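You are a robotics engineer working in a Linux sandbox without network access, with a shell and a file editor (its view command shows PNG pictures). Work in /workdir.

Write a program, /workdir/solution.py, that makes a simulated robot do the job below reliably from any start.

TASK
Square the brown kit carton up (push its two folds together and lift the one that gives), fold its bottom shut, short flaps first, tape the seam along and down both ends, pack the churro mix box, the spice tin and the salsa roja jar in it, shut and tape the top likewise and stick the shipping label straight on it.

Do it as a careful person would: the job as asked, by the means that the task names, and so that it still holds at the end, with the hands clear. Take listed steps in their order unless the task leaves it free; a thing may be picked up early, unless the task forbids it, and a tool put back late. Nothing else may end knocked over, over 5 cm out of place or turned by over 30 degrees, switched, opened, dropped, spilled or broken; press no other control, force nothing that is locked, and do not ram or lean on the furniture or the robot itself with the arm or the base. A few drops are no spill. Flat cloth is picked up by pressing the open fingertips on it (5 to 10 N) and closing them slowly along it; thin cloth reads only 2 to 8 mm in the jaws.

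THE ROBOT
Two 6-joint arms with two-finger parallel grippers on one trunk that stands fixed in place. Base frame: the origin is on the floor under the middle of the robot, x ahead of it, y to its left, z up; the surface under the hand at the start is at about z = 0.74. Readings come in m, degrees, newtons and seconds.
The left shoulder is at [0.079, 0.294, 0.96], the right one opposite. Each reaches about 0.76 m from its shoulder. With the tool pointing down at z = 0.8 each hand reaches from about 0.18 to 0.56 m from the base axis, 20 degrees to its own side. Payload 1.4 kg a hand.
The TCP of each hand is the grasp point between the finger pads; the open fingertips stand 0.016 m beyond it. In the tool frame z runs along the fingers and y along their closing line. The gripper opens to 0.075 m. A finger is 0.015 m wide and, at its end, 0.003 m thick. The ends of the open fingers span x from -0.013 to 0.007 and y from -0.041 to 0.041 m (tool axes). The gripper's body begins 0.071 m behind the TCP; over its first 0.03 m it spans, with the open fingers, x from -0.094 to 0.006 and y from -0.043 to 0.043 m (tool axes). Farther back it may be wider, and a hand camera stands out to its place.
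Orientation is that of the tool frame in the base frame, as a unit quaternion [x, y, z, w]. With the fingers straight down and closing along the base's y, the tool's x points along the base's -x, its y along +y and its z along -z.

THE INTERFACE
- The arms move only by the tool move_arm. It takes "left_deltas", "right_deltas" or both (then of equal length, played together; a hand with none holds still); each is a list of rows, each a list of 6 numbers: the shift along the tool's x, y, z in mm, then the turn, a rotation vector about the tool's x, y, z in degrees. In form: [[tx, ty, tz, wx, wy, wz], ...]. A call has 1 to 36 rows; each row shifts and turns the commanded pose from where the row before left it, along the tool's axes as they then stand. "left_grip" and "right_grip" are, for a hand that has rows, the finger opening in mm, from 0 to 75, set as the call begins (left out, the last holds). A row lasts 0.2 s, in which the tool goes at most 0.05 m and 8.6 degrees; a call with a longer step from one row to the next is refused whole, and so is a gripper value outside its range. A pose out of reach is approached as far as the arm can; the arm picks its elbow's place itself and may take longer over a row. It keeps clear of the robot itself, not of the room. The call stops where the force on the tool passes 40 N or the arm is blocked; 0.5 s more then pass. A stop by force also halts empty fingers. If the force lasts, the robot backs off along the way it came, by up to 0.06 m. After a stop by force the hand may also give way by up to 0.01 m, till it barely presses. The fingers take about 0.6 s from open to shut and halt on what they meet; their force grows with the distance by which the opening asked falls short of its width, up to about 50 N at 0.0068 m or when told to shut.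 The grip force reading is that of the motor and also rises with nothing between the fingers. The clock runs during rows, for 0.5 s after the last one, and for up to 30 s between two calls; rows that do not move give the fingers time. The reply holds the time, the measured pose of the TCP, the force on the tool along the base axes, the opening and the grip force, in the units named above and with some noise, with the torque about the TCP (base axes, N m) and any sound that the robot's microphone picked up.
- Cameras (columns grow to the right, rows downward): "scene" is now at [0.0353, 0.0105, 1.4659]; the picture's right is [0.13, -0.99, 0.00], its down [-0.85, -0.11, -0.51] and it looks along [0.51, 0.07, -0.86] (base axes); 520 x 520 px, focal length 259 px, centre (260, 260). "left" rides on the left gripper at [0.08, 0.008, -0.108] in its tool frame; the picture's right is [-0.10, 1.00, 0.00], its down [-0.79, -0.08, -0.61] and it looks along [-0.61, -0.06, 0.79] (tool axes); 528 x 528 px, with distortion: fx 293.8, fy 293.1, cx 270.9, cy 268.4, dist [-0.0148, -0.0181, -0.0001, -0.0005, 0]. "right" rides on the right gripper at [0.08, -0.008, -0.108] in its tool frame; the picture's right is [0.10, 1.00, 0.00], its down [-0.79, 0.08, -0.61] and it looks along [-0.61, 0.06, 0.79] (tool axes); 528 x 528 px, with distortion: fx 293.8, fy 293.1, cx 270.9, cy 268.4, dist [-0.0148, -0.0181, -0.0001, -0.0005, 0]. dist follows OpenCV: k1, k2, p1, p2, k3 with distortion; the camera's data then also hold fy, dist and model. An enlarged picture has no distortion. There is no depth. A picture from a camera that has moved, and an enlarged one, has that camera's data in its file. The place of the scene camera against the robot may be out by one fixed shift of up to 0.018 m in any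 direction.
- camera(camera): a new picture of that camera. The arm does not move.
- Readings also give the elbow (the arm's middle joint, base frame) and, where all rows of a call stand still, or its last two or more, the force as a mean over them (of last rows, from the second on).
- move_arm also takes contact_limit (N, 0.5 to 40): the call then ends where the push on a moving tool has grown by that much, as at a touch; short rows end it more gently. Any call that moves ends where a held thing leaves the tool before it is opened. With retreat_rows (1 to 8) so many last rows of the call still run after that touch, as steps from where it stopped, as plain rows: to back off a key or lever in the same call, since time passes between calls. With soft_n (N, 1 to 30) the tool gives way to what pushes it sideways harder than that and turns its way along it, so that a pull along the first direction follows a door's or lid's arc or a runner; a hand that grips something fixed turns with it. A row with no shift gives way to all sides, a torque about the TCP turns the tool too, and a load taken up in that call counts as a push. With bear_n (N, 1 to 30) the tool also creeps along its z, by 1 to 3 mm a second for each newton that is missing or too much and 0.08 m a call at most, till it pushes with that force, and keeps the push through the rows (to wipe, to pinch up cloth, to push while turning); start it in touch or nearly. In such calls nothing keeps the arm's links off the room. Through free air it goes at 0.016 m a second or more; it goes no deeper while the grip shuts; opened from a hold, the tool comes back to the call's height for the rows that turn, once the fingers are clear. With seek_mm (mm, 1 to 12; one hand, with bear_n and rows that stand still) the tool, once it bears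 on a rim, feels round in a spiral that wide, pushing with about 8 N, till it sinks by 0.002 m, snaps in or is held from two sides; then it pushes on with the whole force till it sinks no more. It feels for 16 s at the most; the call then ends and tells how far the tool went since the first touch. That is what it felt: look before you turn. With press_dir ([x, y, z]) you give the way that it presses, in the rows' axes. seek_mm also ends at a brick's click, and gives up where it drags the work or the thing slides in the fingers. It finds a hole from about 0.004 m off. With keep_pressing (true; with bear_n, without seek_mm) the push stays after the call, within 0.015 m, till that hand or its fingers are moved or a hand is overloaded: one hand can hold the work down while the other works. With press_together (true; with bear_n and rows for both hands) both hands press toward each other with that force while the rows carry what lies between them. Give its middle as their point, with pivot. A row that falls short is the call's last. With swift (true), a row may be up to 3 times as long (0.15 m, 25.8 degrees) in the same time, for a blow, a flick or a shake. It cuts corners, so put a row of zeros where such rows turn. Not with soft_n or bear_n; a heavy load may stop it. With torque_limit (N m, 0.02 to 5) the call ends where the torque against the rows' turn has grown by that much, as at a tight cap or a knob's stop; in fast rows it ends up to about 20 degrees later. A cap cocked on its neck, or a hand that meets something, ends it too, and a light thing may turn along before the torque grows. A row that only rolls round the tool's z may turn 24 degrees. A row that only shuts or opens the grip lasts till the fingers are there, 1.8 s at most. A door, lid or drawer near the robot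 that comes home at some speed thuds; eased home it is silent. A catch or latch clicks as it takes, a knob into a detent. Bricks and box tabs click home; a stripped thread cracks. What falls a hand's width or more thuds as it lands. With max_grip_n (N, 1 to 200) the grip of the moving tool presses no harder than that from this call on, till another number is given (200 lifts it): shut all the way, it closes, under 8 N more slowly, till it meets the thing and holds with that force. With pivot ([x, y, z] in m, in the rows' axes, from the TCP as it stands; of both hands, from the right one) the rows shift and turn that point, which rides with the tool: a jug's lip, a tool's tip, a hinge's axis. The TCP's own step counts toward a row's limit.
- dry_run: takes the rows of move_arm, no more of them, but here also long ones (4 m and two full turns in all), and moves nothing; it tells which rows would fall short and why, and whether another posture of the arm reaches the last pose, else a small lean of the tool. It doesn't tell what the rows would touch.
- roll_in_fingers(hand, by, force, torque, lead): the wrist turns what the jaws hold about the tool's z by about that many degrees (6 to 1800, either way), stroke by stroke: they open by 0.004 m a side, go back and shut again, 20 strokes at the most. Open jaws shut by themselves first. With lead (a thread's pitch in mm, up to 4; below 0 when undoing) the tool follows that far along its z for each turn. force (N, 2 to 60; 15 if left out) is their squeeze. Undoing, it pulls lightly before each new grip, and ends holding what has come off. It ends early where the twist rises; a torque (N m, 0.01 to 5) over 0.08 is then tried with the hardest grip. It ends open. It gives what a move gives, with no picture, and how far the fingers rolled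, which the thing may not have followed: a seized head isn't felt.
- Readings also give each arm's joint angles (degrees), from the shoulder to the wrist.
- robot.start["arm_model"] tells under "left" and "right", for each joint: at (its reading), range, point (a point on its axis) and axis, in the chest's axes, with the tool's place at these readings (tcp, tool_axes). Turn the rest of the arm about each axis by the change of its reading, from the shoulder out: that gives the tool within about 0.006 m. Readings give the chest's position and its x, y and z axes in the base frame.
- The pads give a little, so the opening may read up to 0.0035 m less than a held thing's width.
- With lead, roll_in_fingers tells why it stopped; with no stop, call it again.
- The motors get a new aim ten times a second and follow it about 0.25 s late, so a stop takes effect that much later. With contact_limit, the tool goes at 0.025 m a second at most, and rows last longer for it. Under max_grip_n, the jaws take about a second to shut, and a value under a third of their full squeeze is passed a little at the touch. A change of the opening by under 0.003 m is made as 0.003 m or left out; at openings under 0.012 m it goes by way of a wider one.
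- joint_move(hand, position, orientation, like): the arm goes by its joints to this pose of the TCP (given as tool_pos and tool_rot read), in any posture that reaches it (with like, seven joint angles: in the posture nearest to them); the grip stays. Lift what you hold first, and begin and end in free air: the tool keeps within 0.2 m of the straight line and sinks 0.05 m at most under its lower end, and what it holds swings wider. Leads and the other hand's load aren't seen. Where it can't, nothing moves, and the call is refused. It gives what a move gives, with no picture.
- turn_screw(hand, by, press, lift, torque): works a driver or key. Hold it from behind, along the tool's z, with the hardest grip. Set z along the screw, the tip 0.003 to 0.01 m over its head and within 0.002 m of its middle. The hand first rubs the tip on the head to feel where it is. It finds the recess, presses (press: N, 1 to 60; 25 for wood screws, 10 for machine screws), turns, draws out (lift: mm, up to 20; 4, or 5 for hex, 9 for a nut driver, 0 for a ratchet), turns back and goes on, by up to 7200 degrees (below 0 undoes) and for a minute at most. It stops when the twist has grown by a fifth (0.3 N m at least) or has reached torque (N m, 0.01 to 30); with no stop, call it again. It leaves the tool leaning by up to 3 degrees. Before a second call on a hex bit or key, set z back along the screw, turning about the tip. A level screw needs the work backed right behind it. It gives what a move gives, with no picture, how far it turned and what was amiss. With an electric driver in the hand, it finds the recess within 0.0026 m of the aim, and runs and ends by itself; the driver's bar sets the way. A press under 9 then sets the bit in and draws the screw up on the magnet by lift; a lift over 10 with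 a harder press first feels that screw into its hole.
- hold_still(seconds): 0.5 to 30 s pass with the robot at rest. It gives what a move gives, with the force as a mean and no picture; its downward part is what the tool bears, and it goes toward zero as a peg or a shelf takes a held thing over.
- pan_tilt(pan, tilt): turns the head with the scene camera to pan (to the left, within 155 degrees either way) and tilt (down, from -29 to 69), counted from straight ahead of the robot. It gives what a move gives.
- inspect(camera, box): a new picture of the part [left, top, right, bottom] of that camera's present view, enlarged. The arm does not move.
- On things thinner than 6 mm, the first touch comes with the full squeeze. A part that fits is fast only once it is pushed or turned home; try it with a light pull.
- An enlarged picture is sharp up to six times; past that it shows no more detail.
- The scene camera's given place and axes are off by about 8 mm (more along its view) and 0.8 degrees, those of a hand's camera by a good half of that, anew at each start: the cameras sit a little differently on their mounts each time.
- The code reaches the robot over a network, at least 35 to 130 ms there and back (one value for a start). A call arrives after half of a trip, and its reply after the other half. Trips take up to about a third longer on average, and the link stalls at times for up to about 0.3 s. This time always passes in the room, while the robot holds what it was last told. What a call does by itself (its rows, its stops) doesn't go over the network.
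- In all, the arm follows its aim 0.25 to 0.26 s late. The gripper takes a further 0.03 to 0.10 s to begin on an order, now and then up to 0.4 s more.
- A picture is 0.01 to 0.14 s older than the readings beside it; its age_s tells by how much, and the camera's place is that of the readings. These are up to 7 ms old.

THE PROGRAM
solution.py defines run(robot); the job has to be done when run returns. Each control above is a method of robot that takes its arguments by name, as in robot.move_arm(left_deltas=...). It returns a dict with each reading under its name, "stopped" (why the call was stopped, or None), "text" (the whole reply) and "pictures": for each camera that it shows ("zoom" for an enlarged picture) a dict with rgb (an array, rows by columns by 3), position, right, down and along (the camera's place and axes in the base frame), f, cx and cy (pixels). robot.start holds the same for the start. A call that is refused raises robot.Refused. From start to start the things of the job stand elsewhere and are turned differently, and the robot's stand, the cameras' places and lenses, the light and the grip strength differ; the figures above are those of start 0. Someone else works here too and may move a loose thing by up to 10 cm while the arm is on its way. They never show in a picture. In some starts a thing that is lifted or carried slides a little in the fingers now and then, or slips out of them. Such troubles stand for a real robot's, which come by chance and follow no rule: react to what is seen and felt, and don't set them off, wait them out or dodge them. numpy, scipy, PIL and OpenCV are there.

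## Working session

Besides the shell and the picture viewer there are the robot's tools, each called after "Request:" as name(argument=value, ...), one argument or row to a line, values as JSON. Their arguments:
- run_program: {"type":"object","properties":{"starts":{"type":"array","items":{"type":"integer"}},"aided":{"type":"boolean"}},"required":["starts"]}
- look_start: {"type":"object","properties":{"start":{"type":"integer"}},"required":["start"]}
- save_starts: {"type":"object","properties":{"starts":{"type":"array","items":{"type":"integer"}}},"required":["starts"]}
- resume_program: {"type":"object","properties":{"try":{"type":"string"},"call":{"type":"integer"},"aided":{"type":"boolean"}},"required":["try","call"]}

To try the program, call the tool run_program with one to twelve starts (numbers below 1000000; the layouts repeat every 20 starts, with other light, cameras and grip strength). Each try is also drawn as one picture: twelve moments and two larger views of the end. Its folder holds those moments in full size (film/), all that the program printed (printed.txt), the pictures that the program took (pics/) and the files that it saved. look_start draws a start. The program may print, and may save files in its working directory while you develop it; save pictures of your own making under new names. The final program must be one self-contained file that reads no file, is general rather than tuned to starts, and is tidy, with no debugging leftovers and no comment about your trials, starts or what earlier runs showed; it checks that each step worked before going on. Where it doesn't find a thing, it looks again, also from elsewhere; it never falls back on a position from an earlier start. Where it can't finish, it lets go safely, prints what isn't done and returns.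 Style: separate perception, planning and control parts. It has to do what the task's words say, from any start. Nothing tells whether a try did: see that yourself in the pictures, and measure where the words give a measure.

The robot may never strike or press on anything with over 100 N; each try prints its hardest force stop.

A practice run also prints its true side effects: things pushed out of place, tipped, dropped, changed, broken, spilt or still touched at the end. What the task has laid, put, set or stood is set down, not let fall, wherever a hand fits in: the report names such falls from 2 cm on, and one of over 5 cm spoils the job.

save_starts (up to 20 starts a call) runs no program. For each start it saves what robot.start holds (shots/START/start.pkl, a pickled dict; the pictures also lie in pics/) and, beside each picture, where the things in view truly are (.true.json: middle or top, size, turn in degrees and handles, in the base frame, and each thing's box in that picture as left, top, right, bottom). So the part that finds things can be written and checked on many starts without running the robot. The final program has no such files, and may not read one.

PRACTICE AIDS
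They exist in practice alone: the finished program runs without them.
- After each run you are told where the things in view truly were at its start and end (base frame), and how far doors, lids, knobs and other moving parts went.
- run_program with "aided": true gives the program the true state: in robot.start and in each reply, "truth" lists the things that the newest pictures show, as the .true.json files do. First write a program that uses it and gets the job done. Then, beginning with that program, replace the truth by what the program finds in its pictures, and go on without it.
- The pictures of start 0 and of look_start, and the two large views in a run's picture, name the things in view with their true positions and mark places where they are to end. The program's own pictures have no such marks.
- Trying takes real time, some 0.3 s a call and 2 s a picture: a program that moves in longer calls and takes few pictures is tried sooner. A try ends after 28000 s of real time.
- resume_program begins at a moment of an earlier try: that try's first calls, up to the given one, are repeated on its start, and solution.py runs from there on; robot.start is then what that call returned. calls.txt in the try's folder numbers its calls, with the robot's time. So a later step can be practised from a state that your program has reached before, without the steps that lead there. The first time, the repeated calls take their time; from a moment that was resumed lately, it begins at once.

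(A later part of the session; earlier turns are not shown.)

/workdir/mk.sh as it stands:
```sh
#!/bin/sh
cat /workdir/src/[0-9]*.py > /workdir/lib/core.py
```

```bash
cd /workdir; cat dev/exp60.py; wc -l src/*
```

```text
def truth_pose(name,lie_hint=None):
    t=SPY.truth[TN[name]]
    if name!=GUN:
        lie=FLAT_LIE if t['tilt']<30 or t['tilt']>150 else fallen_lies(name)[0]
        return resting(name,*t['centre'][:2],t['yaw'])@lie
    h,c=np.array(t['handles'][0]),np.array(t['centre']);best=None
    for lie in [FLAT_LIE]+fallen_lies(GUN):
        d=lie[:3,:3]@[.094,.017,0];yaw=azimuth(c-h)-azimuth(d);T=resting(GUN,*h[:2],yaw)@lie
        e=abs(T[2,3]-h[2])+abs(d[2]-(c-h)[2])+abs(np.degrees(np.arccos(np.clip(T[2,2],-1,1)))-t['tilt'])/3000
        if best is None or e<best[0]: best=e,T
    return best[1]
def by_truth():
    def find(b,name,where=None,views=()):
        b.rest(*b.idle_hands());b.overview();p=np.array(SPY.truth[TN[name]]['centre'])*[1,1,0]+[0,0,TABLE]
        hand=RIGHT if name==GUN else LEFT
        for P in look_poses(hand,p,b.room.without(),2,b.rig.body(OTHER[hand])):
            b.rig.travel({hand:P},{hand:OPEN});b.rig.view(hand)
        b.note(name,truth_pose(name));say('found',name,{k:v for k,v in SPY.truth[TN[name]].items() if k!='name'},quarters_rolled(b.poses[name]))
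    def confirm(b,name,views,T):
        P=truth_pose(name);P=min(P@symmetries(name),key=lambda Q:gap(Q,T)[1]);ok=gap(P,T)[0]<.025 and gap(P,T)[1]<20
        if ok: b.note(name,P)
        return ok
    Bench.find,Bench.confirm=find,confirm
def tip(b,name,rolls,pitch=0):
    def choose():
        places=free_places(name,b.poses[name][:2,3],b.table,b.room.without(name,'table'),Swept(cartons=[b.carton]))
        return np.concatenate([places@pose(r*Z)@tipped(name,a,pitch) for a in rolls for r in(0,.015)]),np.concatenate([effort(places,b.poses[name])+.1*k for k in range(2*len(rolls))])
    b.fallen[name]=b.poses[name];b.carry(name,choose);say('tipped',name,rolls,tr(TN[name]))
def tried(b,f,*a):
    try: f(*a)
    except Failure as e:
        say('gave up',e)
        try: b.let_go()
        except Failure: pass
def blocking(b):
    rig=b.rig;b.places=Places(b.carton,b.table,b.fixtures(),b.room.solids[GUN]);b.take_gun()
    c=Carton(b.places.taping,ON_FLAPS,short=90,long=90);r=Roller(rig,c);A=r.aim(*TAPE_WAY[1][0],.035);C=rig.command_for(RIGHT,reaching(RIGHT,A.T))
    try: rig.travel({RIGHT:A.T})
    except Failure as e: say('travel',e)
    def go(tag,poses,left=False,**k):
        call=dict(right_deltas=rig.rows(RIGHT,poses),**k)
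        if left: call['left_deltas']=[[0]*6]*len(poses)
        t0=SPY.clock
        try: rep=rig.robot.move_arm(**call)
        except rig.robot.Refused as e: return say(tag,'refused',str(e)[:80])
        rig.read(rep);rig.commanded[RIGHT]=rig.read_poses[RIGHT] if rep['stopped'] else poses[-1]
        say(tag,len(poses),'%.1fs'%(SPY.clock-t0),(rep['stopped'] or 'ok')[:22],n0((rig.read_poses[RIGHT][:3,3]-C[:3,3])*1e3),n0(rep['right_contact_force']))
        return rep['stopped']
    def up(n=4): return [between(rig.commanded[RIGHT],C,(k+1)/n) for k in range(n)]
    for tag,k in (('plain',{}),('swift',dict(swift=True)),('contact',dict(contact_limit=40)),('soft',dict(soft_n=30)),('torque',dict(torque_limit=5)),('grip',dict(right_grip=0))):
        go(tag+' up',up(),**k)
        go(tag+' up+still',up()+[C]*6,**k)
        go(tag+' slow',up()+[shifted(C,.002*j*Y) for j in range(12)]+[shifted(C,.002*j*Y) for j in range(12)][::-1],**k)
    go('both',up(),True)
    go('down fast',up()+[shifted(C,.04*Z),C])
    rig.commanded[RIGHT]=C;rig.restate(RIGHT);say('joint_move',rig.reply['stopped'],n0((rig.read_poses[RIGHT][:3,3]-C[:3,3])*1e3))
    rig.pause(1);say('still',rig.reply['stopped'],n0((rig.read_poses[RIGHT][:3,3]-C[:3,3])*1e3))
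    go('one row',[shifted(C,-.02*Z)])
    for yaw in (15,30,45):
        D=pose(C[:3,3]-.01*Z,rot(Z,yaw)@C[:3,:3]);go(f'yaw{yaw}',[between(rig.commanded[RIGHT],D,(k+1)/6) for k in range(6)])
    print(rig.reply['text'][:0])
def body(robot):
    s=start_no();b=whole(robot,last=1)
    if s in(31,10): return blocking(b)
    by_truth()
    if s==2:
        tried(b,tip,b,GUN,(-62,-70),12);tried(b,b.lay_flat,GUN)
        tried(b,tip,b,GUN,(62,70),4);tried(b,b.lay_flat,GUN)
    if s==4:
        tried(b,tip,b,GUN,(-62,-70),12);tried(b,tip,b,GUN,(-150,-140));tried(b,b.lay_flat,GUN)
    if s==7:
        tried(b,tip,b,GUN,(62,70),4);tried(b,tip,b,GUN,(150,140));tried(b,b.lay_flat,GUN)
    if s==17:
        for name in GOODS: tried(b,tip,b,name,(68,-68,75,-75));tried(b,b.lay_flat,name)
   120 src/00_geometry.py
   140 src/10_arm.py
   150 src/20_things.py
   303 src/30_vision.py
   137 src/35_find.py
   114 src/40_calibration.py
   173 src/50_room.py
   137 src/52_handling.py
   454 src/54_carton.py
   122 src/56_packing.py
    85 src/58_places.py
   295 src/60_rig.py
   250 src/70_bench.py
   105 src/75_roller.py
   630 src/80_job.py
    16 src/90_run.py
  3231 total
```

```bash
cd /workdir; cat lib/harness.py; cat build.sh
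```

```text
"""dev harness: logging, checkpoints for resume"""
import os,re,sys,time,pickle,contextlib,traceback,glob
import numpy as np, cv2
from core import *
np.set_printoptions(precision=3,suppress=True,linewidth=200)
class Spy:
    def __init__(s,robot,n=0): s.r=robot;s.start=robot.start;s.Refused=robot.Refused;s.n=n;s.truth={};s.clock=0;s.see(robot.start)
    seen={}
    def odd(s,l):
        k=re.sub(r'[-\d.]+','',l)[:40];s.seen[k]=s.seen.get(k,0)+1
        if s.seen[k]<=2 or 'heard' in l: print(f'[{s.n}]  text:',l[:150])
    def see(s,rep):
        s.clock=rep.get('clock',s.clock)
        t=rep.get('truth') or []
        if isinstance(t,dict): t=t.get('things',[])
        for x in t: s.truth[x['name']]=x
    def __getattr__(s,name):
        f=getattr(s.r,name)
        def call(**k):
            try: rep=f(**k)
            finally: s.n+=1
            s.see(rep)
            if rep.get('stopped'):
                print('  !stopped',name,rep['stopped'])
                with open('stops.txt','a') as g: print(s.n,name,{a:np.round(b,1).tolist() for a,b in k.items()},'\n',rep['text'],file=g)
            if name=='dry_run' and 'other arm' in rep['text']: print(f'[{s.n}]  crowded',[f.name for f in traceback.extract_stack()][-5:-3],re.findall(r'row \d+: [^;)]*',rep['text'])[:1])
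            elif name in('move_arm','joint_move','hold_still'):
                for l in rep['text'].splitlines():
                    if 'heard' in l and 'rip' not in l or not re.match(r'\s*(left|right|clock|chest|head|heard|pic|scene|truth|stopped|time|$)',l,re.I): s.odd(l)
            return rep
        return call
SPY=None;DRY=False
def start_no():
    m=re.search(r'start(\d+)',os.getcwd());return int(m.group(1)) if m else -1
def say(*a): print(f'[{SPY.n} {SPY.clock:.0f}s]',*a)
def save(job,tag):
    r=job.rig.robot;job.rig.robot=None
    pickle.dump((job,SPY.n,SPY.truth),open(f'ck_{tag}.pkl','wb'));job.rig.robot=r
def load(path):
    job,SPY.n,SPY.truth=pickle.load(open(path,'rb'));job.rig.robot=SPY
    if not hasattr(job.rig,'routes'): job.rig.routes={h:[] for h in HANDS}
    if not hasattr(job,'taped'): job.taped=0;job.labelled=False;job.rig.shares=dict.fromkeys(HANDS,1.)
    if DRY:
        m=SPY.r;m.job=job;Bench.belief=lambda b:b.carton and b.carton.faces();rig=job.rig;m.T={h:rig.tool(h) for h in HANDS};m.th.update(job.poses);m.w=dict(rig.widths)
        for h,l in rig.loads.items(): m.held[h]=l and (l.name,l.T)
        rig.calibration=Calibration();rig.commanded=dict(m.T);rig.read(m.reply());rig.scene=m.start['pictures']['scene']
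    elif 'left_tool_pos' in SPY.start: job.rig.read(SPY.start)
    return job
def snap(job,p,r=.2,tag=''):
    v=job.rig.view('scene',CORNERS*r*[1,1,.5]+p);cv2.imwrite(f'snap_{SPY.n:03d}{tag}.png',v.rgb[...,::-1]);return v
def tr(name,*keys):
    t=SPY.truth.get(name)
    return t and [t.get(k) for k in keys or ('centre','yaw','tilt')]
def flaps(end):
    return [SPY.truth.get(f'brown kit carton {w} {end} flap',{}).get('now') for w in WALLS]
def corner():
    for k,t in SPY.truth.items():
        if 'left wall' in k: return t['now']
        if 'back wall' in k: return 180-t['now']
def main(robot,body):
    global SPY
    SPY=Spy(robot)
    with open('log.txt','w',buffering=1) as f, contextlib.redirect_stdout(f):
        try: body(SPY)
        except Exception: traceback.print_exc(limit=-4,file=f)
        say('end')
TRACE=None
def n0(v): return '['+' '.join('%.0f'%x if x is not None else '-' for x in v)+']'
def trace(job):
    """logs every move to trace.txt"""
    global TRACE,JOB
    JOB=job;keep_views()
    TRACE=open('trace.txt','a',buffering=1);send=Rig.send
    def logged(rig,commands,*a,**k):
        names=[f.name for f in traceback.extract_stack()[:-1] if f.name not in('send','logged','main','run','<module>')][-3:]
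        before=dict(rig.commanded)
        try: send(rig,commands,*a,**k)
        except Stopped as e:
            if not DRY and 'left the tool' not in str(e):
                pickle.dump((before,commands,rig.reply|{'pictures':0}),open(f'stop_{SPY.n}.pkl','wb'));rig.view('scene')
                for h in commands: rig.view(h)
            raise
        finally:
            G=job.carton.ground[:3,:3] if job.carton else np.eye(3);t=''
            for h in [h for h in HANDS if h in commands or rig.aims[h].force.any()]:
                A=rig.aims[h];t+=f" {h[0].upper()}{'' if rig.shares[h]==1 else '*%.2f'%rig.shares[h]} lag{n0((apply(rig.tool(h),A.at)-apply(A.T,A.at))@G*1e3)} F{n0(np.array(rig.reply[h+'_contact_force'])@G)} w{rig.widths[h]*1e3:.0f}"
            c=tr('brown kit carton');end='top' if job.carton and job.carton.stance==ON_BOTTOM else 'bottom'
            snd=' '.join(re.findall(r'[^.\n]*(?:heard|ound:|microphone)[^.\n]*',rig.reply['text']))
            if c: t+=f" | {n0(np.array(c[0])*1e3)} {c[1]:.0f} {c[2]} c{corner() or 0:.0f} {n0(flaps(end))}"
            print(f"{SPY.n} {SPY.clock:.0f}s {'/'.join(names)}{t} {snd} {rig.reply['stopped'] or ''}",file=TRACE)
            if 'lay_label' in names and LEFT in commands and not DRY and 'shift' not in names and 'rest' not in names:
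                print('   label',tr('shipping label','centre','yaw','tilt'),'tip',n0(apply(rig.tool(LEFT),fingertip())*1e3),file=TRACE)
                rig.view(LEFT);rig.view('scene',apply(rig.tool(LEFT),CORNERS*.1))
    Rig.send=logged
def hsnap(job,hand,tag='h'): cv2.imwrite(f'snap_{SPY.n+1:03d}{tag}.png',job.rig.view(hand).rgb[...,::-1])
def true_carton(job):
    t=tr('brown kit carton')
    if not t: return job.carton
    c=job.carton;yaw=c.place[2]+wrap(t[1]-c.place[2],180);p=np.array(t[0])[:2]
    n=heading(yaw+90)[:2];p=p+.077*n*np.sign((c.place[:2]-p)@n);return c.but(place=(p[0],p[1],yaw))
def true_gun(job):
    """corrects the load pose by the truth (gun not flat)"""
    rig=job.rig;g=SPY.truth['red tape gun'];T=rig.tool(RIGHT)@rig.loads[RIGHT].T;h,c=apply(inv(T),[g['handles'][0],g['centre']])
    a=unit([.094,.017,0]);b=unit(c-h);ax=np.cross(a,b);D=pose(h,turn(np.degrees(ax)));say('gun error',n0(h*1e3),n0(np.degrees(ax)));rig.loads[RIGHT].T=rig.loads[RIGHT].T@D
def look_at(hand,target,facing,solids,other,dist=(.45,.65)):
    r=np.random.default_rng(0);S=unit(r.normal(0,1,(20000,3)));S=S[(S@facing<-.25)&(S[:,2]<-.1)&(S[:,0]<.35)]
    P=np.array([placed(frame(s,unit(r.normal(0,1,3)))@frame(unit([-.7,0,.79]),X).T,EYE,target-r.uniform(*dist)*s) for s in S]);m=merit(hand,P[:,None],hand_balls(OPEN),solids,.03);P,S=P[m>.5],S[m>.5]
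    d=apart(arm_balls(hand,inverse(hand,P)[0],hand_balls(OPEN)),other);k=np.argmax(np.minimum(d,.05)*20-.5*np.abs(S@facing+.65));say('look',S[k],d[k]);return P[k]
def hzoom(job,hand,p,r):
    rig=job.rig
    if not hasattr(rig,'hv') or hand not in rig.hv: rig.hv={hand:rig.view(hand)}
    v=rig.hv[hand];v.readings=dict(rig.readings);v.T=rig.calibration.camera_pose(v);uv=v.project(np.array([p]))[0];d=np.linalg.norm(p-v.T[:3,3]);k=int(293*r/d);uv=np.clip(uv,k,527-k)
    pic=rig.robot.inspect(camera=hand,box=[int(uv[0]-k),int(uv[1]-k),int(uv[0]+k),int(uv[1]+k)])['pictures']['zoom'];cv2.imwrite(f'snap_{SPY.n:03d}h.png',pic['rgb'][...,::-1])
def watch(job):
    """logs the roller's steps"""
    for name in ('bear','sight'):
        def wrapd(r,*a,f=getattr(Roller,name),name=name,**k):
            out=f(r,*a,**k);rig=r.rig;c=r.carton;G=rig.tool(RIGHT)@rig.loads[RIGHT].T;g=SPY.truth.get('red tape gun');t=''
            if g:
                tc=true_carton(job);h,m=np.array(g['handles'][0]),np.array(g['centre']);d=m-apply(G,[.094,.017,0]);t=n0(apply(inv(tc.lid),apply(G,ROLLER)+d+(d-(h-G[:3,3]))*1.4)*1e3)+' box'+n0((tc.place-c.place)*[1e3,1e3,1])
            say(name,n0(np.multiply(a,[1e3,1,1][:len(a)])),'%.0f'%(1e3*(out or 0)),'RIP'*rig.heard('rip'),'at',n0(apply(inv(c.lid),apply(G,ROLLER)+r.error(G))*1e3),'true',t,'F',n0(rig.exerted(RIGHT)@c.lid[:3,:3]),'e',n0(r.error(G)@c.lid[:3,:3]*1e3));return out
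        setattr(Roller,name,wrapd)
def ends(job):
    rig=job.rig;c=job.carton
    for h in HANDS:
        rig.travel({h:look_at(h,apply(c.lid,[-END*SIDE[h],0,-.02]),-SIDE[h]*c.lid[:3,0],job.room.without(),rig.body(OTHER[h]),(.25,.4))},{h:OPEN});hsnap(job,h,h[0]);job.rest(h)
    snap(job,c.lid[:3,3])

def keep_views():
    """saves each view with its pose and the truth, for offline vision work"""
    view=Rig.view
    def logged(rig,*a,**k):
        v=view(rig,*a,**k)
        if not DRY: pickle.dump((dict(camera=v.camera,T=v.T,K=v.K,dist=v.dist,mount=v.mount,readings=v.readings,clear=v.clear.astype(bool),png=cv2.imencode('.png',v.rgb)[1]),SPY.truth,
            [f.name for f in traceback.extract_stack()[:-1]][-4:],JOB and (JOB.carton,JOB.poses)),open(f'view_{SPY.n:03d}.pkl','wb'))
        return v
    Rig.view=logged
JOB=None
def get_view(path):
    d,truth,names,state=pickle.load(open(path,'rb'));K=d['K']
    v=View(d['camera'],dict(rgb=cv2.imdecode(d['png'],1),f=K[0,0],fy=K[1,1],cx=K[0,2],cy=K[1,2],dist=d['dist']),d['T'])
    v.clear=d['clear'].astype(np.float32);v.mount=d['mount'];v.readings=d['readings'];v.truth=truth;v.names=names;v.state=state;return v

TN={BOX:BOX,TIN:TIN,JAR:JAR,GUN:'red tape gun',LABEL:'shipping label'}
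def true_place(job):
    """true place of the carton in the program's convention, and its tilt"""
    t=tr('brown kit carton')
    if not t: return None
    if t[0][2]<.76: return np.array([*t[0][:2],t[1]])
    if job.carton.stance==LYING: return np.array([*t[0][:2],job.carton.place[2]+wrap(t[1]-job.carton.place[2],180)])
    return true_carton(job).place
def spy_on(job):
    """logs failures, sightings and picks"""
    def wrap_(cls,name,after):
        f=getattr(cls,name)
        def g(s,*a,**k):
            out=f(s,*a,**k);after(s,out,*a);return out
        setattr(cls,name,g)
    def sighted(b,out,*a):
        c,fit=out;t=true_place(b);who=[f.name for f in traceback.extract_stack()[:-2] if f.name not in('g','attempt','see_carton','main','body','run','<module>','h')][-2:]
        say(' see','/'.join(who),'%.2f'%fit,c.stance[:9],n0(c.place*[1e3,1e3,1]),'c%.0f'%c.corner,n0([*c.short,*c.long]),'err',t is not None and n0((c.place-t)*[1e3,1e3,1]),'c%.0f'%(corner() or 0),n0(flaps('top' if c.stance==ON_BOTTOM else 'bottom')))
    def confirmed(b,out,name,*a):
        t=SPY.truth.get(TN[name]);p=place_of(b.poses[name]) if name in b.poses else np.zeros(3)
        say(' confirm',name[:5],out,n0(p*[1e3,1e3,1]),t and n0([*((p[:2]-(t['handles'][0] if name==GUN else t['centre'])[:2])*1e3),wrap(p[2]-t['yaw'],180)*(name!=JAR)]))
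    wrap_(Job,'label_on_carton',lambda b,o:say(' label at',o is not None and n0(o*[1e3,1e3,1]),tr('shipping label','centre','yaw','tilt')));wrap_(Bench,'sight_carton',sighted);wrap_(Bench,'confirm',confirmed);wrap_(Bench,'find',lambda b,o,n,*a:confirmed(b,'found',n))
    init=Failure.__init__
    def failed(e,*a):
        init(e,*a);who=[f.name for f in traceback.extract_stack()[:-1] if f.name not in('g','attempt','main','body','run','<module>','send','logged')][-4:]
        if who[-1]!='find_route': say('FAIL','/'.join(who),str(a[0])[:110])
    Failure.__init__=failed
def whole(robot,resume=None,first=0,last=99):
    Bench.belief=lambda b:b.carton and b.carton.faces()
    b=load(resume) if resume else Job(robot)
    trace(b);watch(b);spy_on(b)
    if DRY: robot.r.job=b
    try:
        for k,step in list(enumerate(b.steps()))[first:last]:
            b.attempt(*step[1:]);say('DONE',k,step[0]);save(b,str(k))
            if k in(3,8,9) and not DRY: snap(b,b.carton.lid[:3,3],.16)
    except Failure: traceback.print_exc(limit=-3,file=sys.stdout)
    if last==99:
        b.let_go()
        if GUN in b.homes: b.return_gun()
        b.let_go()
        if b.carton.stance==ON_BOTTOM and not DRY: ends(b)
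    return b
#!/bin/sh
/workdir/mk.sh
( echo "import sys; sys.path.insert(0,'/workdir/lib')"; echo "from harness import *"; cat $1; echo; echo "def run(robot): main(robot, body)" ) > /workdir/solution.py
```

```bash
cd /workdir; cat src/60_rig.py
```

```text
# ======================================================================================
# Control: the robot, moved in true (calibrated) poses
# ======================================================================================

ROW_TIME, ROW_SHIFT, ROW_TURN, ROWS_A_CALL = .2, .048, 8.2, 36


class Stopped(Failure):
    """The robot ended a move early."""


class Load:
    """What a hand carries: its name, its pose in the tool frame, its weight and where that acts."""

    def __init__(self, name, T, weight=0., middle=(0, 0, 0)):
        self.name, self.T, self.weight, self.middle = name, T, weight, apply(T, middle)


class Rig:
    def __init__(self, robot, room):
        self.robot, self.room, self.calibration = robot, room, Calibration()
        self.reply, self.read_poses, self.readings, self.widths = {}, {}, {}, {}
        self.read(robot.start)
        self.commanded = dict(self.read_poses)
        self.aims = {hand: Aim(self.tool(hand)) for hand in HANDS}
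        self.shares = dict.fromkeys(HANDS, 1.)  # of the aims' forces
        self.openings = dict(self.widths)
        self.loads = {hand: None for hand in HANDS}
        self.routes = {hand: [] for hand in HANDS}
        self.scene = robot.start["pictures"]["scene"]

    def read(self, reply):
        self.reply = reply
        for hand in HANDS:
            self.read_poses[hand] = pose(reply[hand + "_tool_pos"], Rotation.from_quat(reply[hand + "_tool_rot"]).as_matrix())
            self.readings[hand] = np.delete(reply[hand + "_joint angles"], 2)
            exact = inverse(hand, self.read_poses[hand])[0]
            if np.abs(exact - self.readings[hand]).max() < .5:
                self.readings[hand] = exact
            self.widths[hand] = reply[hand + "_gripper_width"]

    def angles(self, hand):
        return self.readings[hand] + self.calibration.offsets[hand]

    def tool(self, hand):
        return forward(hand, self.angles(hand))

    def balls(self, hand, width=None):
        load = self.loads[hand]
        carried = thing_balls(load.name, load.T) if load else NO_BALLS
        return np.vstack([hand_balls(self.widths[hand] if width is None else width), carried])

    def body(self, hand):
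        return arm_balls(hand, self.angles(hand), self.balls(hand))

    def recalibrate(self, calibration):
        self.calibration = calibration
        self.aims = {hand: Aim(self.tool(hand)) for hand in HANDS}

    def command_for(self, hand, q, aim=None, share=1.):
        """The pose to command so that the arm comes to rest at the true angles q, with a share of the aim's force."""
        ahead = q - self.calibration.offsets[hand]
        if self.loads[hand]:
            ahead = ahead + give(hand, q, self.loads[hand].middle, self.loads[hand].weight * Z)
        if aim is not None and aim.force.any():
            ahead = ahead + share * straining(hand, q, aim.at, aim.force)[0]
        return forward(hand, np.clip(ahead, LIMITS[:, 0] + .5, LIMITS[:, 1] - .5))

    def rows(self, hand, poses):
        steps = [inv(a) @ b for a, b in zip([self.commanded[hand], *poses], poses)]
        return [np.r_[1000 * step[:3, 3], rotation_vector(step[:3, :3])].tolist() for step in steps]

    def send(self, commands, openings=None, tries=2, **options):
        """Plays equally long lists of commanded poses, one per row; it goes on where an arm has only stuck for a moment."""
        for first in range(0, max(len(poses) for poses in commands.values()), ROWS_A_CALL):
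            call = dict(options)
            for hand, poses in commands.items():
                poses = poses[first:first + ROWS_A_CALL]
                call[hand + "_deltas"], self.commanded[hand] = self.rows(hand, poses), poses[-1]
                if first == 0 and hand in (openings or {}):
                    self.openings[hand] = openings[hand]
                    call[hand + "_grip"] = 1000 * float(openings[hand])
            self.read(self.robot.move_arm(**call))
            stop = self.reply["stopped"]
            if stop:
                held, self.commanded = self.commanded, dict(self.read_poses)
                blocked = re.search(r"row (\d+) \((\w+) hand.*blocked", stop)
                if blocked and tries and blocked[2] in commands:
                    hand, rest = blocked[2], {hand: poses[first + int(blocked[1]) - 1:] for hand, poses in commands.items()}
                    if gap(self.commanded[hand], rest[hand][0])[0] < .06:
                        rest.setdefault(OTHER[hand], [held[OTHER[hand]]] * len(rest[hand]))
                        return self.send(self.paced(rest), None, tries - 1, **options)
                self.aims = {hand: Aim(self.tool(hand)) for hand in HANDS}
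                raise Stopped(stop)

    def crowded(self, commands, openings):
        """Whether the robot would cut the rows short because a commanded arm meets the other one or the trunk."""
        bodies = [arm_balls(hand, inverse(hand, np.array(commands.get(hand, [self.commanded[hand]])))[0],
                            hand_balls(max(self.widths[hand], openings.get(hand, 0)))) for hand in HANDS]
        if apart(*bodies).min() > .03 and all(clearance(*body, PLATFORM).min() > .008 for body in bodies):
            return False
        rows = {hand + "_deltas": self.rows(hand, poses[::-1 - len(poses) // 12][::-1]) for hand, poses in commands.items()}
        return "would meet" in self.robot.dry_run(**rows)["text"]

    def along(self, paths, share, speed, turning):
        """The commands, row by row, that take the hands through their aims with a share of the forces."""
        commands = {hand: [] for hand in paths}
        last, aims = dict(self.commanded), dict(self.aims)

        def command(hand, aim):
            return self.command_for(hand, reaching(hand, aim.T), aim, share)

        for k in range(max(len(path) for path in paths.values())):
            goals = {hand: path[min(k, len(path) - 1)] for hand, path in paths.items()}
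            ends = {hand: command(hand, aim) for hand, aim in goals.items()}
            spans = np.array([gap(last[hand], ends[hand]) for hand in paths]).max(0)
            count = max(1, int(np.ceil((spans / [speed, turning]).max() / ROW_TIME - .1)))
            for hand in paths:
                drift = inv(command(hand, aims[hand])) @ last[hand]
                for t in np.arange(1, count + 1) / count:
                    commands[hand].append(command(hand, aims[hand].toward(goals[hand], t)) @ between(drift, np.eye(4), t))
            last.update(ends)
            aims.update(goals)
        return commands

    def stroke(self, paths, speed=.12, turning=35, openings=None, wait=0., heedless=False, **options):
        """Takes the hands through their lists of aims or poses, in step and in straight lines; with less force where they crowd."""
        paths = {hand: [a if isinstance(a, Aim) else Aim(a) for a in path] for hand, path in paths.items()}
        pressing = {hand: [aim] for hand, aim in self.aims.items() if aim.force.any()}
        for share in (1, .88, .76, .64, .5):
            commands = self.along(paths if share == 1 else {**pressing, **paths}, share, speed, turning)
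            if heedless or not self.crowded(commands, openings or {}):
                break
        else:
            raise Failure("the robot is in its own way")
        self.aims.update({hand: path[-1] for hand, path in paths.items()})
        self.shares.update(dict.fromkeys(commands, share))
        rest = round(wait / ROW_TIME)
        self.send(self.paced({hand: poses + poses[-1:] * rest for hand, poses in commands.items()}), openings, **options)

    def relax(self):
        """Ends all pressing, and reckons anew from where the hands then are."""
        self.stroke({hand: [self.tool(hand)] for hand in HANDS}, heedless=True)
        for hand in HANDS:
            if gap(self.tool(hand), self.aims[hand].T)[0] > .012:
                self.commanded[hand], self.aims[hand] = self.command_for(hand, self.angles(hand)), Aim(self.tool(hand))

    def paced(self, commands, factor=1):
        """Splits the rows that are too long."""
        result = {hand: [] for hand in commands}
        last = dict(self.commanded)
        for poses in zip(*commands.values()):
            spans = np.array([gap(last[hand], T) for hand, T in zip(commands, poses)]).max(0)
            count = int((spans / [ROW_SHIFT, ROW_TURN]).max() / factor) + 1
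            for hand, T in zip(commands, poses):
                result[hand] += [between(last[hand], T, (k + 1) / count) for k in range(count)]
                last[hand] = T
        return result

    def grip(self, openings, wait=.4, **options):
        self.send({hand: [self.commanded[hand]] * max(1, round(wait / ROW_TIME)) for hand in openings}, openings, **options)

    def pause(self, seconds):
        while seconds > .4:
            self.read(self.robot.hold_still(seconds=min(seconds, 30.)))
            seconds -= 30

    def travel(self, goals, openings=None):
        """Brings the hands to their poses through free air, together where they can."""
        changes = {hand: width for hand, width in (openings or {}).items() if abs(width - self.openings[hand]) > .001}
        if changes:
            self.grip(changes, .2, max_grip_n=200)
        solids = self.room.without()
        balls = {hand: self.balls(hand, changes.get(hand)) for hand in HANDS}
        targets = {hand: reaching(hand, T) for hand, T in goals.items()}
        for order in itertools.permutations(goals):
            at, routes = {hand: self.angles(hand) for hand in HANDS}, {}
            try:
                for hand in order:
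                    other = arm_balls(OTHER[hand], at[OTHER[hand]], balls[OTHER[hand]])
                    routes[hand] = find_route(hand, at[hand], targets[hand], balls[hand], solids, other, self.routes[hand])
                    at[hand] = targets[hand]
                break
            except Failure:
                if order[-1] == next(iter(goals)):
                    raise
        self.routes.update(routes)
        pace = 1 if any(self.loads[hand] for hand in goals) else 2
        rows = {hand: self.timed(hand, route, pace) for hand, route in routes.items()}
        if len(rows) == 2:
            first, second = order
            for delay in range(len(rows[first]) + 1):
                timing = {first: rows[first], second: rows[second][:1] * delay + rows[second]}
                count = max(len(q) for q in timing.values())
                timing = {hand: np.array(q + q[-1:] * (count - len(q))) for hand, q in timing.items()}
                if apart(*(arm_balls(hand, timing[hand], balls[hand]) for hand in HANDS)).min() > .03:
                    break
            rows = timing
        commands = {hand: [self.command_for(hand, q) for q in angles[1:]] for hand, angles in rows.items()}
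        self.aims.update({hand: Aim(T) for hand, T in goals.items()})
        self.send(self.paced(commands, pace), **({"swift": True} if pace > 1 else {}))
        for hand, T in goals.items():
            if (np.array(gap(self.tool(hand), T)) > np.array([.007, 2.5]) * (2 if self.loads[hand] else 1)).any():
                self.restate(hand)
            if (np.array(gap(self.tool(hand), T)) > [.025, 10]).any():
                raise Failure(f"the {hand} hand does not arrive")

    def restate(self, hand):
        """Gives the commanded pose outright; rows only add to it, and the robot loses it at every stop."""
        T = self.commanded[hand]
        with contextlib.suppress(self.robot.Refused):
            self.read(self.robot.joint_move(hand=hand, position=T[:3, 3].tolist(), like=list(self.reply[hand + "_joint angles"]),
                                            orientation=Rotation.from_matrix(T[:3, :3]).as_quat().tolist()))

    @staticmethod
    def timed(hand, route, pace):
        """The joint angles at each row of a route, slower around its corners."""
        rows = [route[0]]
        for a, b in zip(route, route[1:]):
            tools = forward(hand, np.linspace(a, b, 9))
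            span = max((np.array(gap(p, q)) / [ROW_SHIFT, ROW_TURN]).max() for p, q in zip(tools, tools[1:])) * 8.3
            steps = np.ones(int(span / pace) + 1 + (pace > 1))
            steps[[0, -1]] = 1 / pace
            rows += [a + (b - a) * t for t in np.cumsum(steps) / steps.sum()]
        return rows

    def settle(self, *hands, within=.002):
        """Moves hands that stand in free air by what they still lack to their aims."""
        commands = {}
        for hand in hands:
            lack = self.aims[hand].T @ inv(self.tool(hand))
            distance, angle = gap(self.aims[hand].T, self.tool(hand))
            if distance > within or angle > 1.5:
                commands[hand] = [lack @ self.commanded[hand]]
        if commands:
            self.send(self.paced(commands))

    def holds(self, hand):
        """Whether the jaws are still as far apart as their load keeps them."""
        load = self.loads[hand]
        return load is not None and (load.name == LABEL or abs(self.widths[hand] - gripped_width(load.name, load.T[1, :3])) < .007)

    def idle(self, hand):
        return self.loads[hand] is None and not self.aims[hand].force.any()

    def lag(self, hand):
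        """From where the aimed point of the tool is to where it should be."""
        aim = self.aims[hand]
        return apply(aim.T, aim.at) - apply(self.tool(hand), aim.at)

    def exerted(self, hand):
        """The force that the aimed point of the tool exerts, judged by the yielding of the joints."""
        aim, q = self.aims[hand], self.angles(hand)
        share = self.shares[hand] * straining(hand, q, aim.at, aim.force)[1]
        return share * aim.force + np.linalg.solve(compliance(hand, q, aim.at), self.lag(hand))

    def lift_off(self, hand, height=.04):
        """Ends a downward press where the hand has come to be, so that it drags nothing along."""
        here = shifted(self.aims[hand].T, -self.lag(hand) * [1, 1, 0])
        self.stroke({hand: [here, raised(hand, here, height)]}, speed=.15)

    def heard(self, sound):
        return any(sound in line.partition("heard:")[2] for line in self.reply["text"].splitlines())

    def force_for(self, hand, shift):
        """The force that takes the aimed point of the tool most of this way against a steady resistance."""
        return np.linalg.solve(compliance(hand, self.angles(hand), self.aims[hand].at) + .001 * np.eye(3), shift)

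    def face_table(self):
        """Turns the head, where the scene camera rides on it, to the middle of the table."""
        if "head pan, tilt" in self.robot.start:
            self.read(self.robot.pan_tilt(pan=-15, tilt=57))
            self.scene = self.robot.camera(camera="scene")["pictures"]["scene"]

    def view(self, camera, around=None, bare=()):
        """A new view; the scene camera's is enlarged to the given points. What a bare hand holds is not masked."""
        if around is None:
            picture = self.robot.camera(camera=camera)["pictures"][camera]
        else:
            whole = View("scene", self.scene, picture_pose(self.scene) @ self.calibration.errors["scene"])
            uv, size = whole.project(around), np.array(whole.rgb.shape[1::-1])
            low, high = np.clip(uv.min(0), 0, size - 60), np.clip(uv.max(0), 60, size)
            picture = self.robot.inspect(camera="scene", box=[int(c) for c in (*low, *high)])["pictures"]["zoom"]
        view = View(camera, picture, picture_pose(picture))
        view.readings = dict(self.readings)
        view.mount = view.T if camera == "scene" else inv(self.read_poses[camera]) @ view.T
        view.T = self.calibration.camera_pose(view)
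        for hand in HANDS:
            view.hide(*(arm_balls(hand, self.angles(hand), hand_balls(self.widths[hand])) if hand in bare else self.body(hand)))
        if camera == "scene" and np.linalg.norm(view.T[:2, 3]) > .2:
            view.hide(np.linspace([0, 0, .6], [0, 0, 1.45], 30), np.full(30, .035))
            view.hide(np.array([[.03, y, 1.47] for y in (-.05, 0, .05)]), np.full(3, .06))
        return view
```

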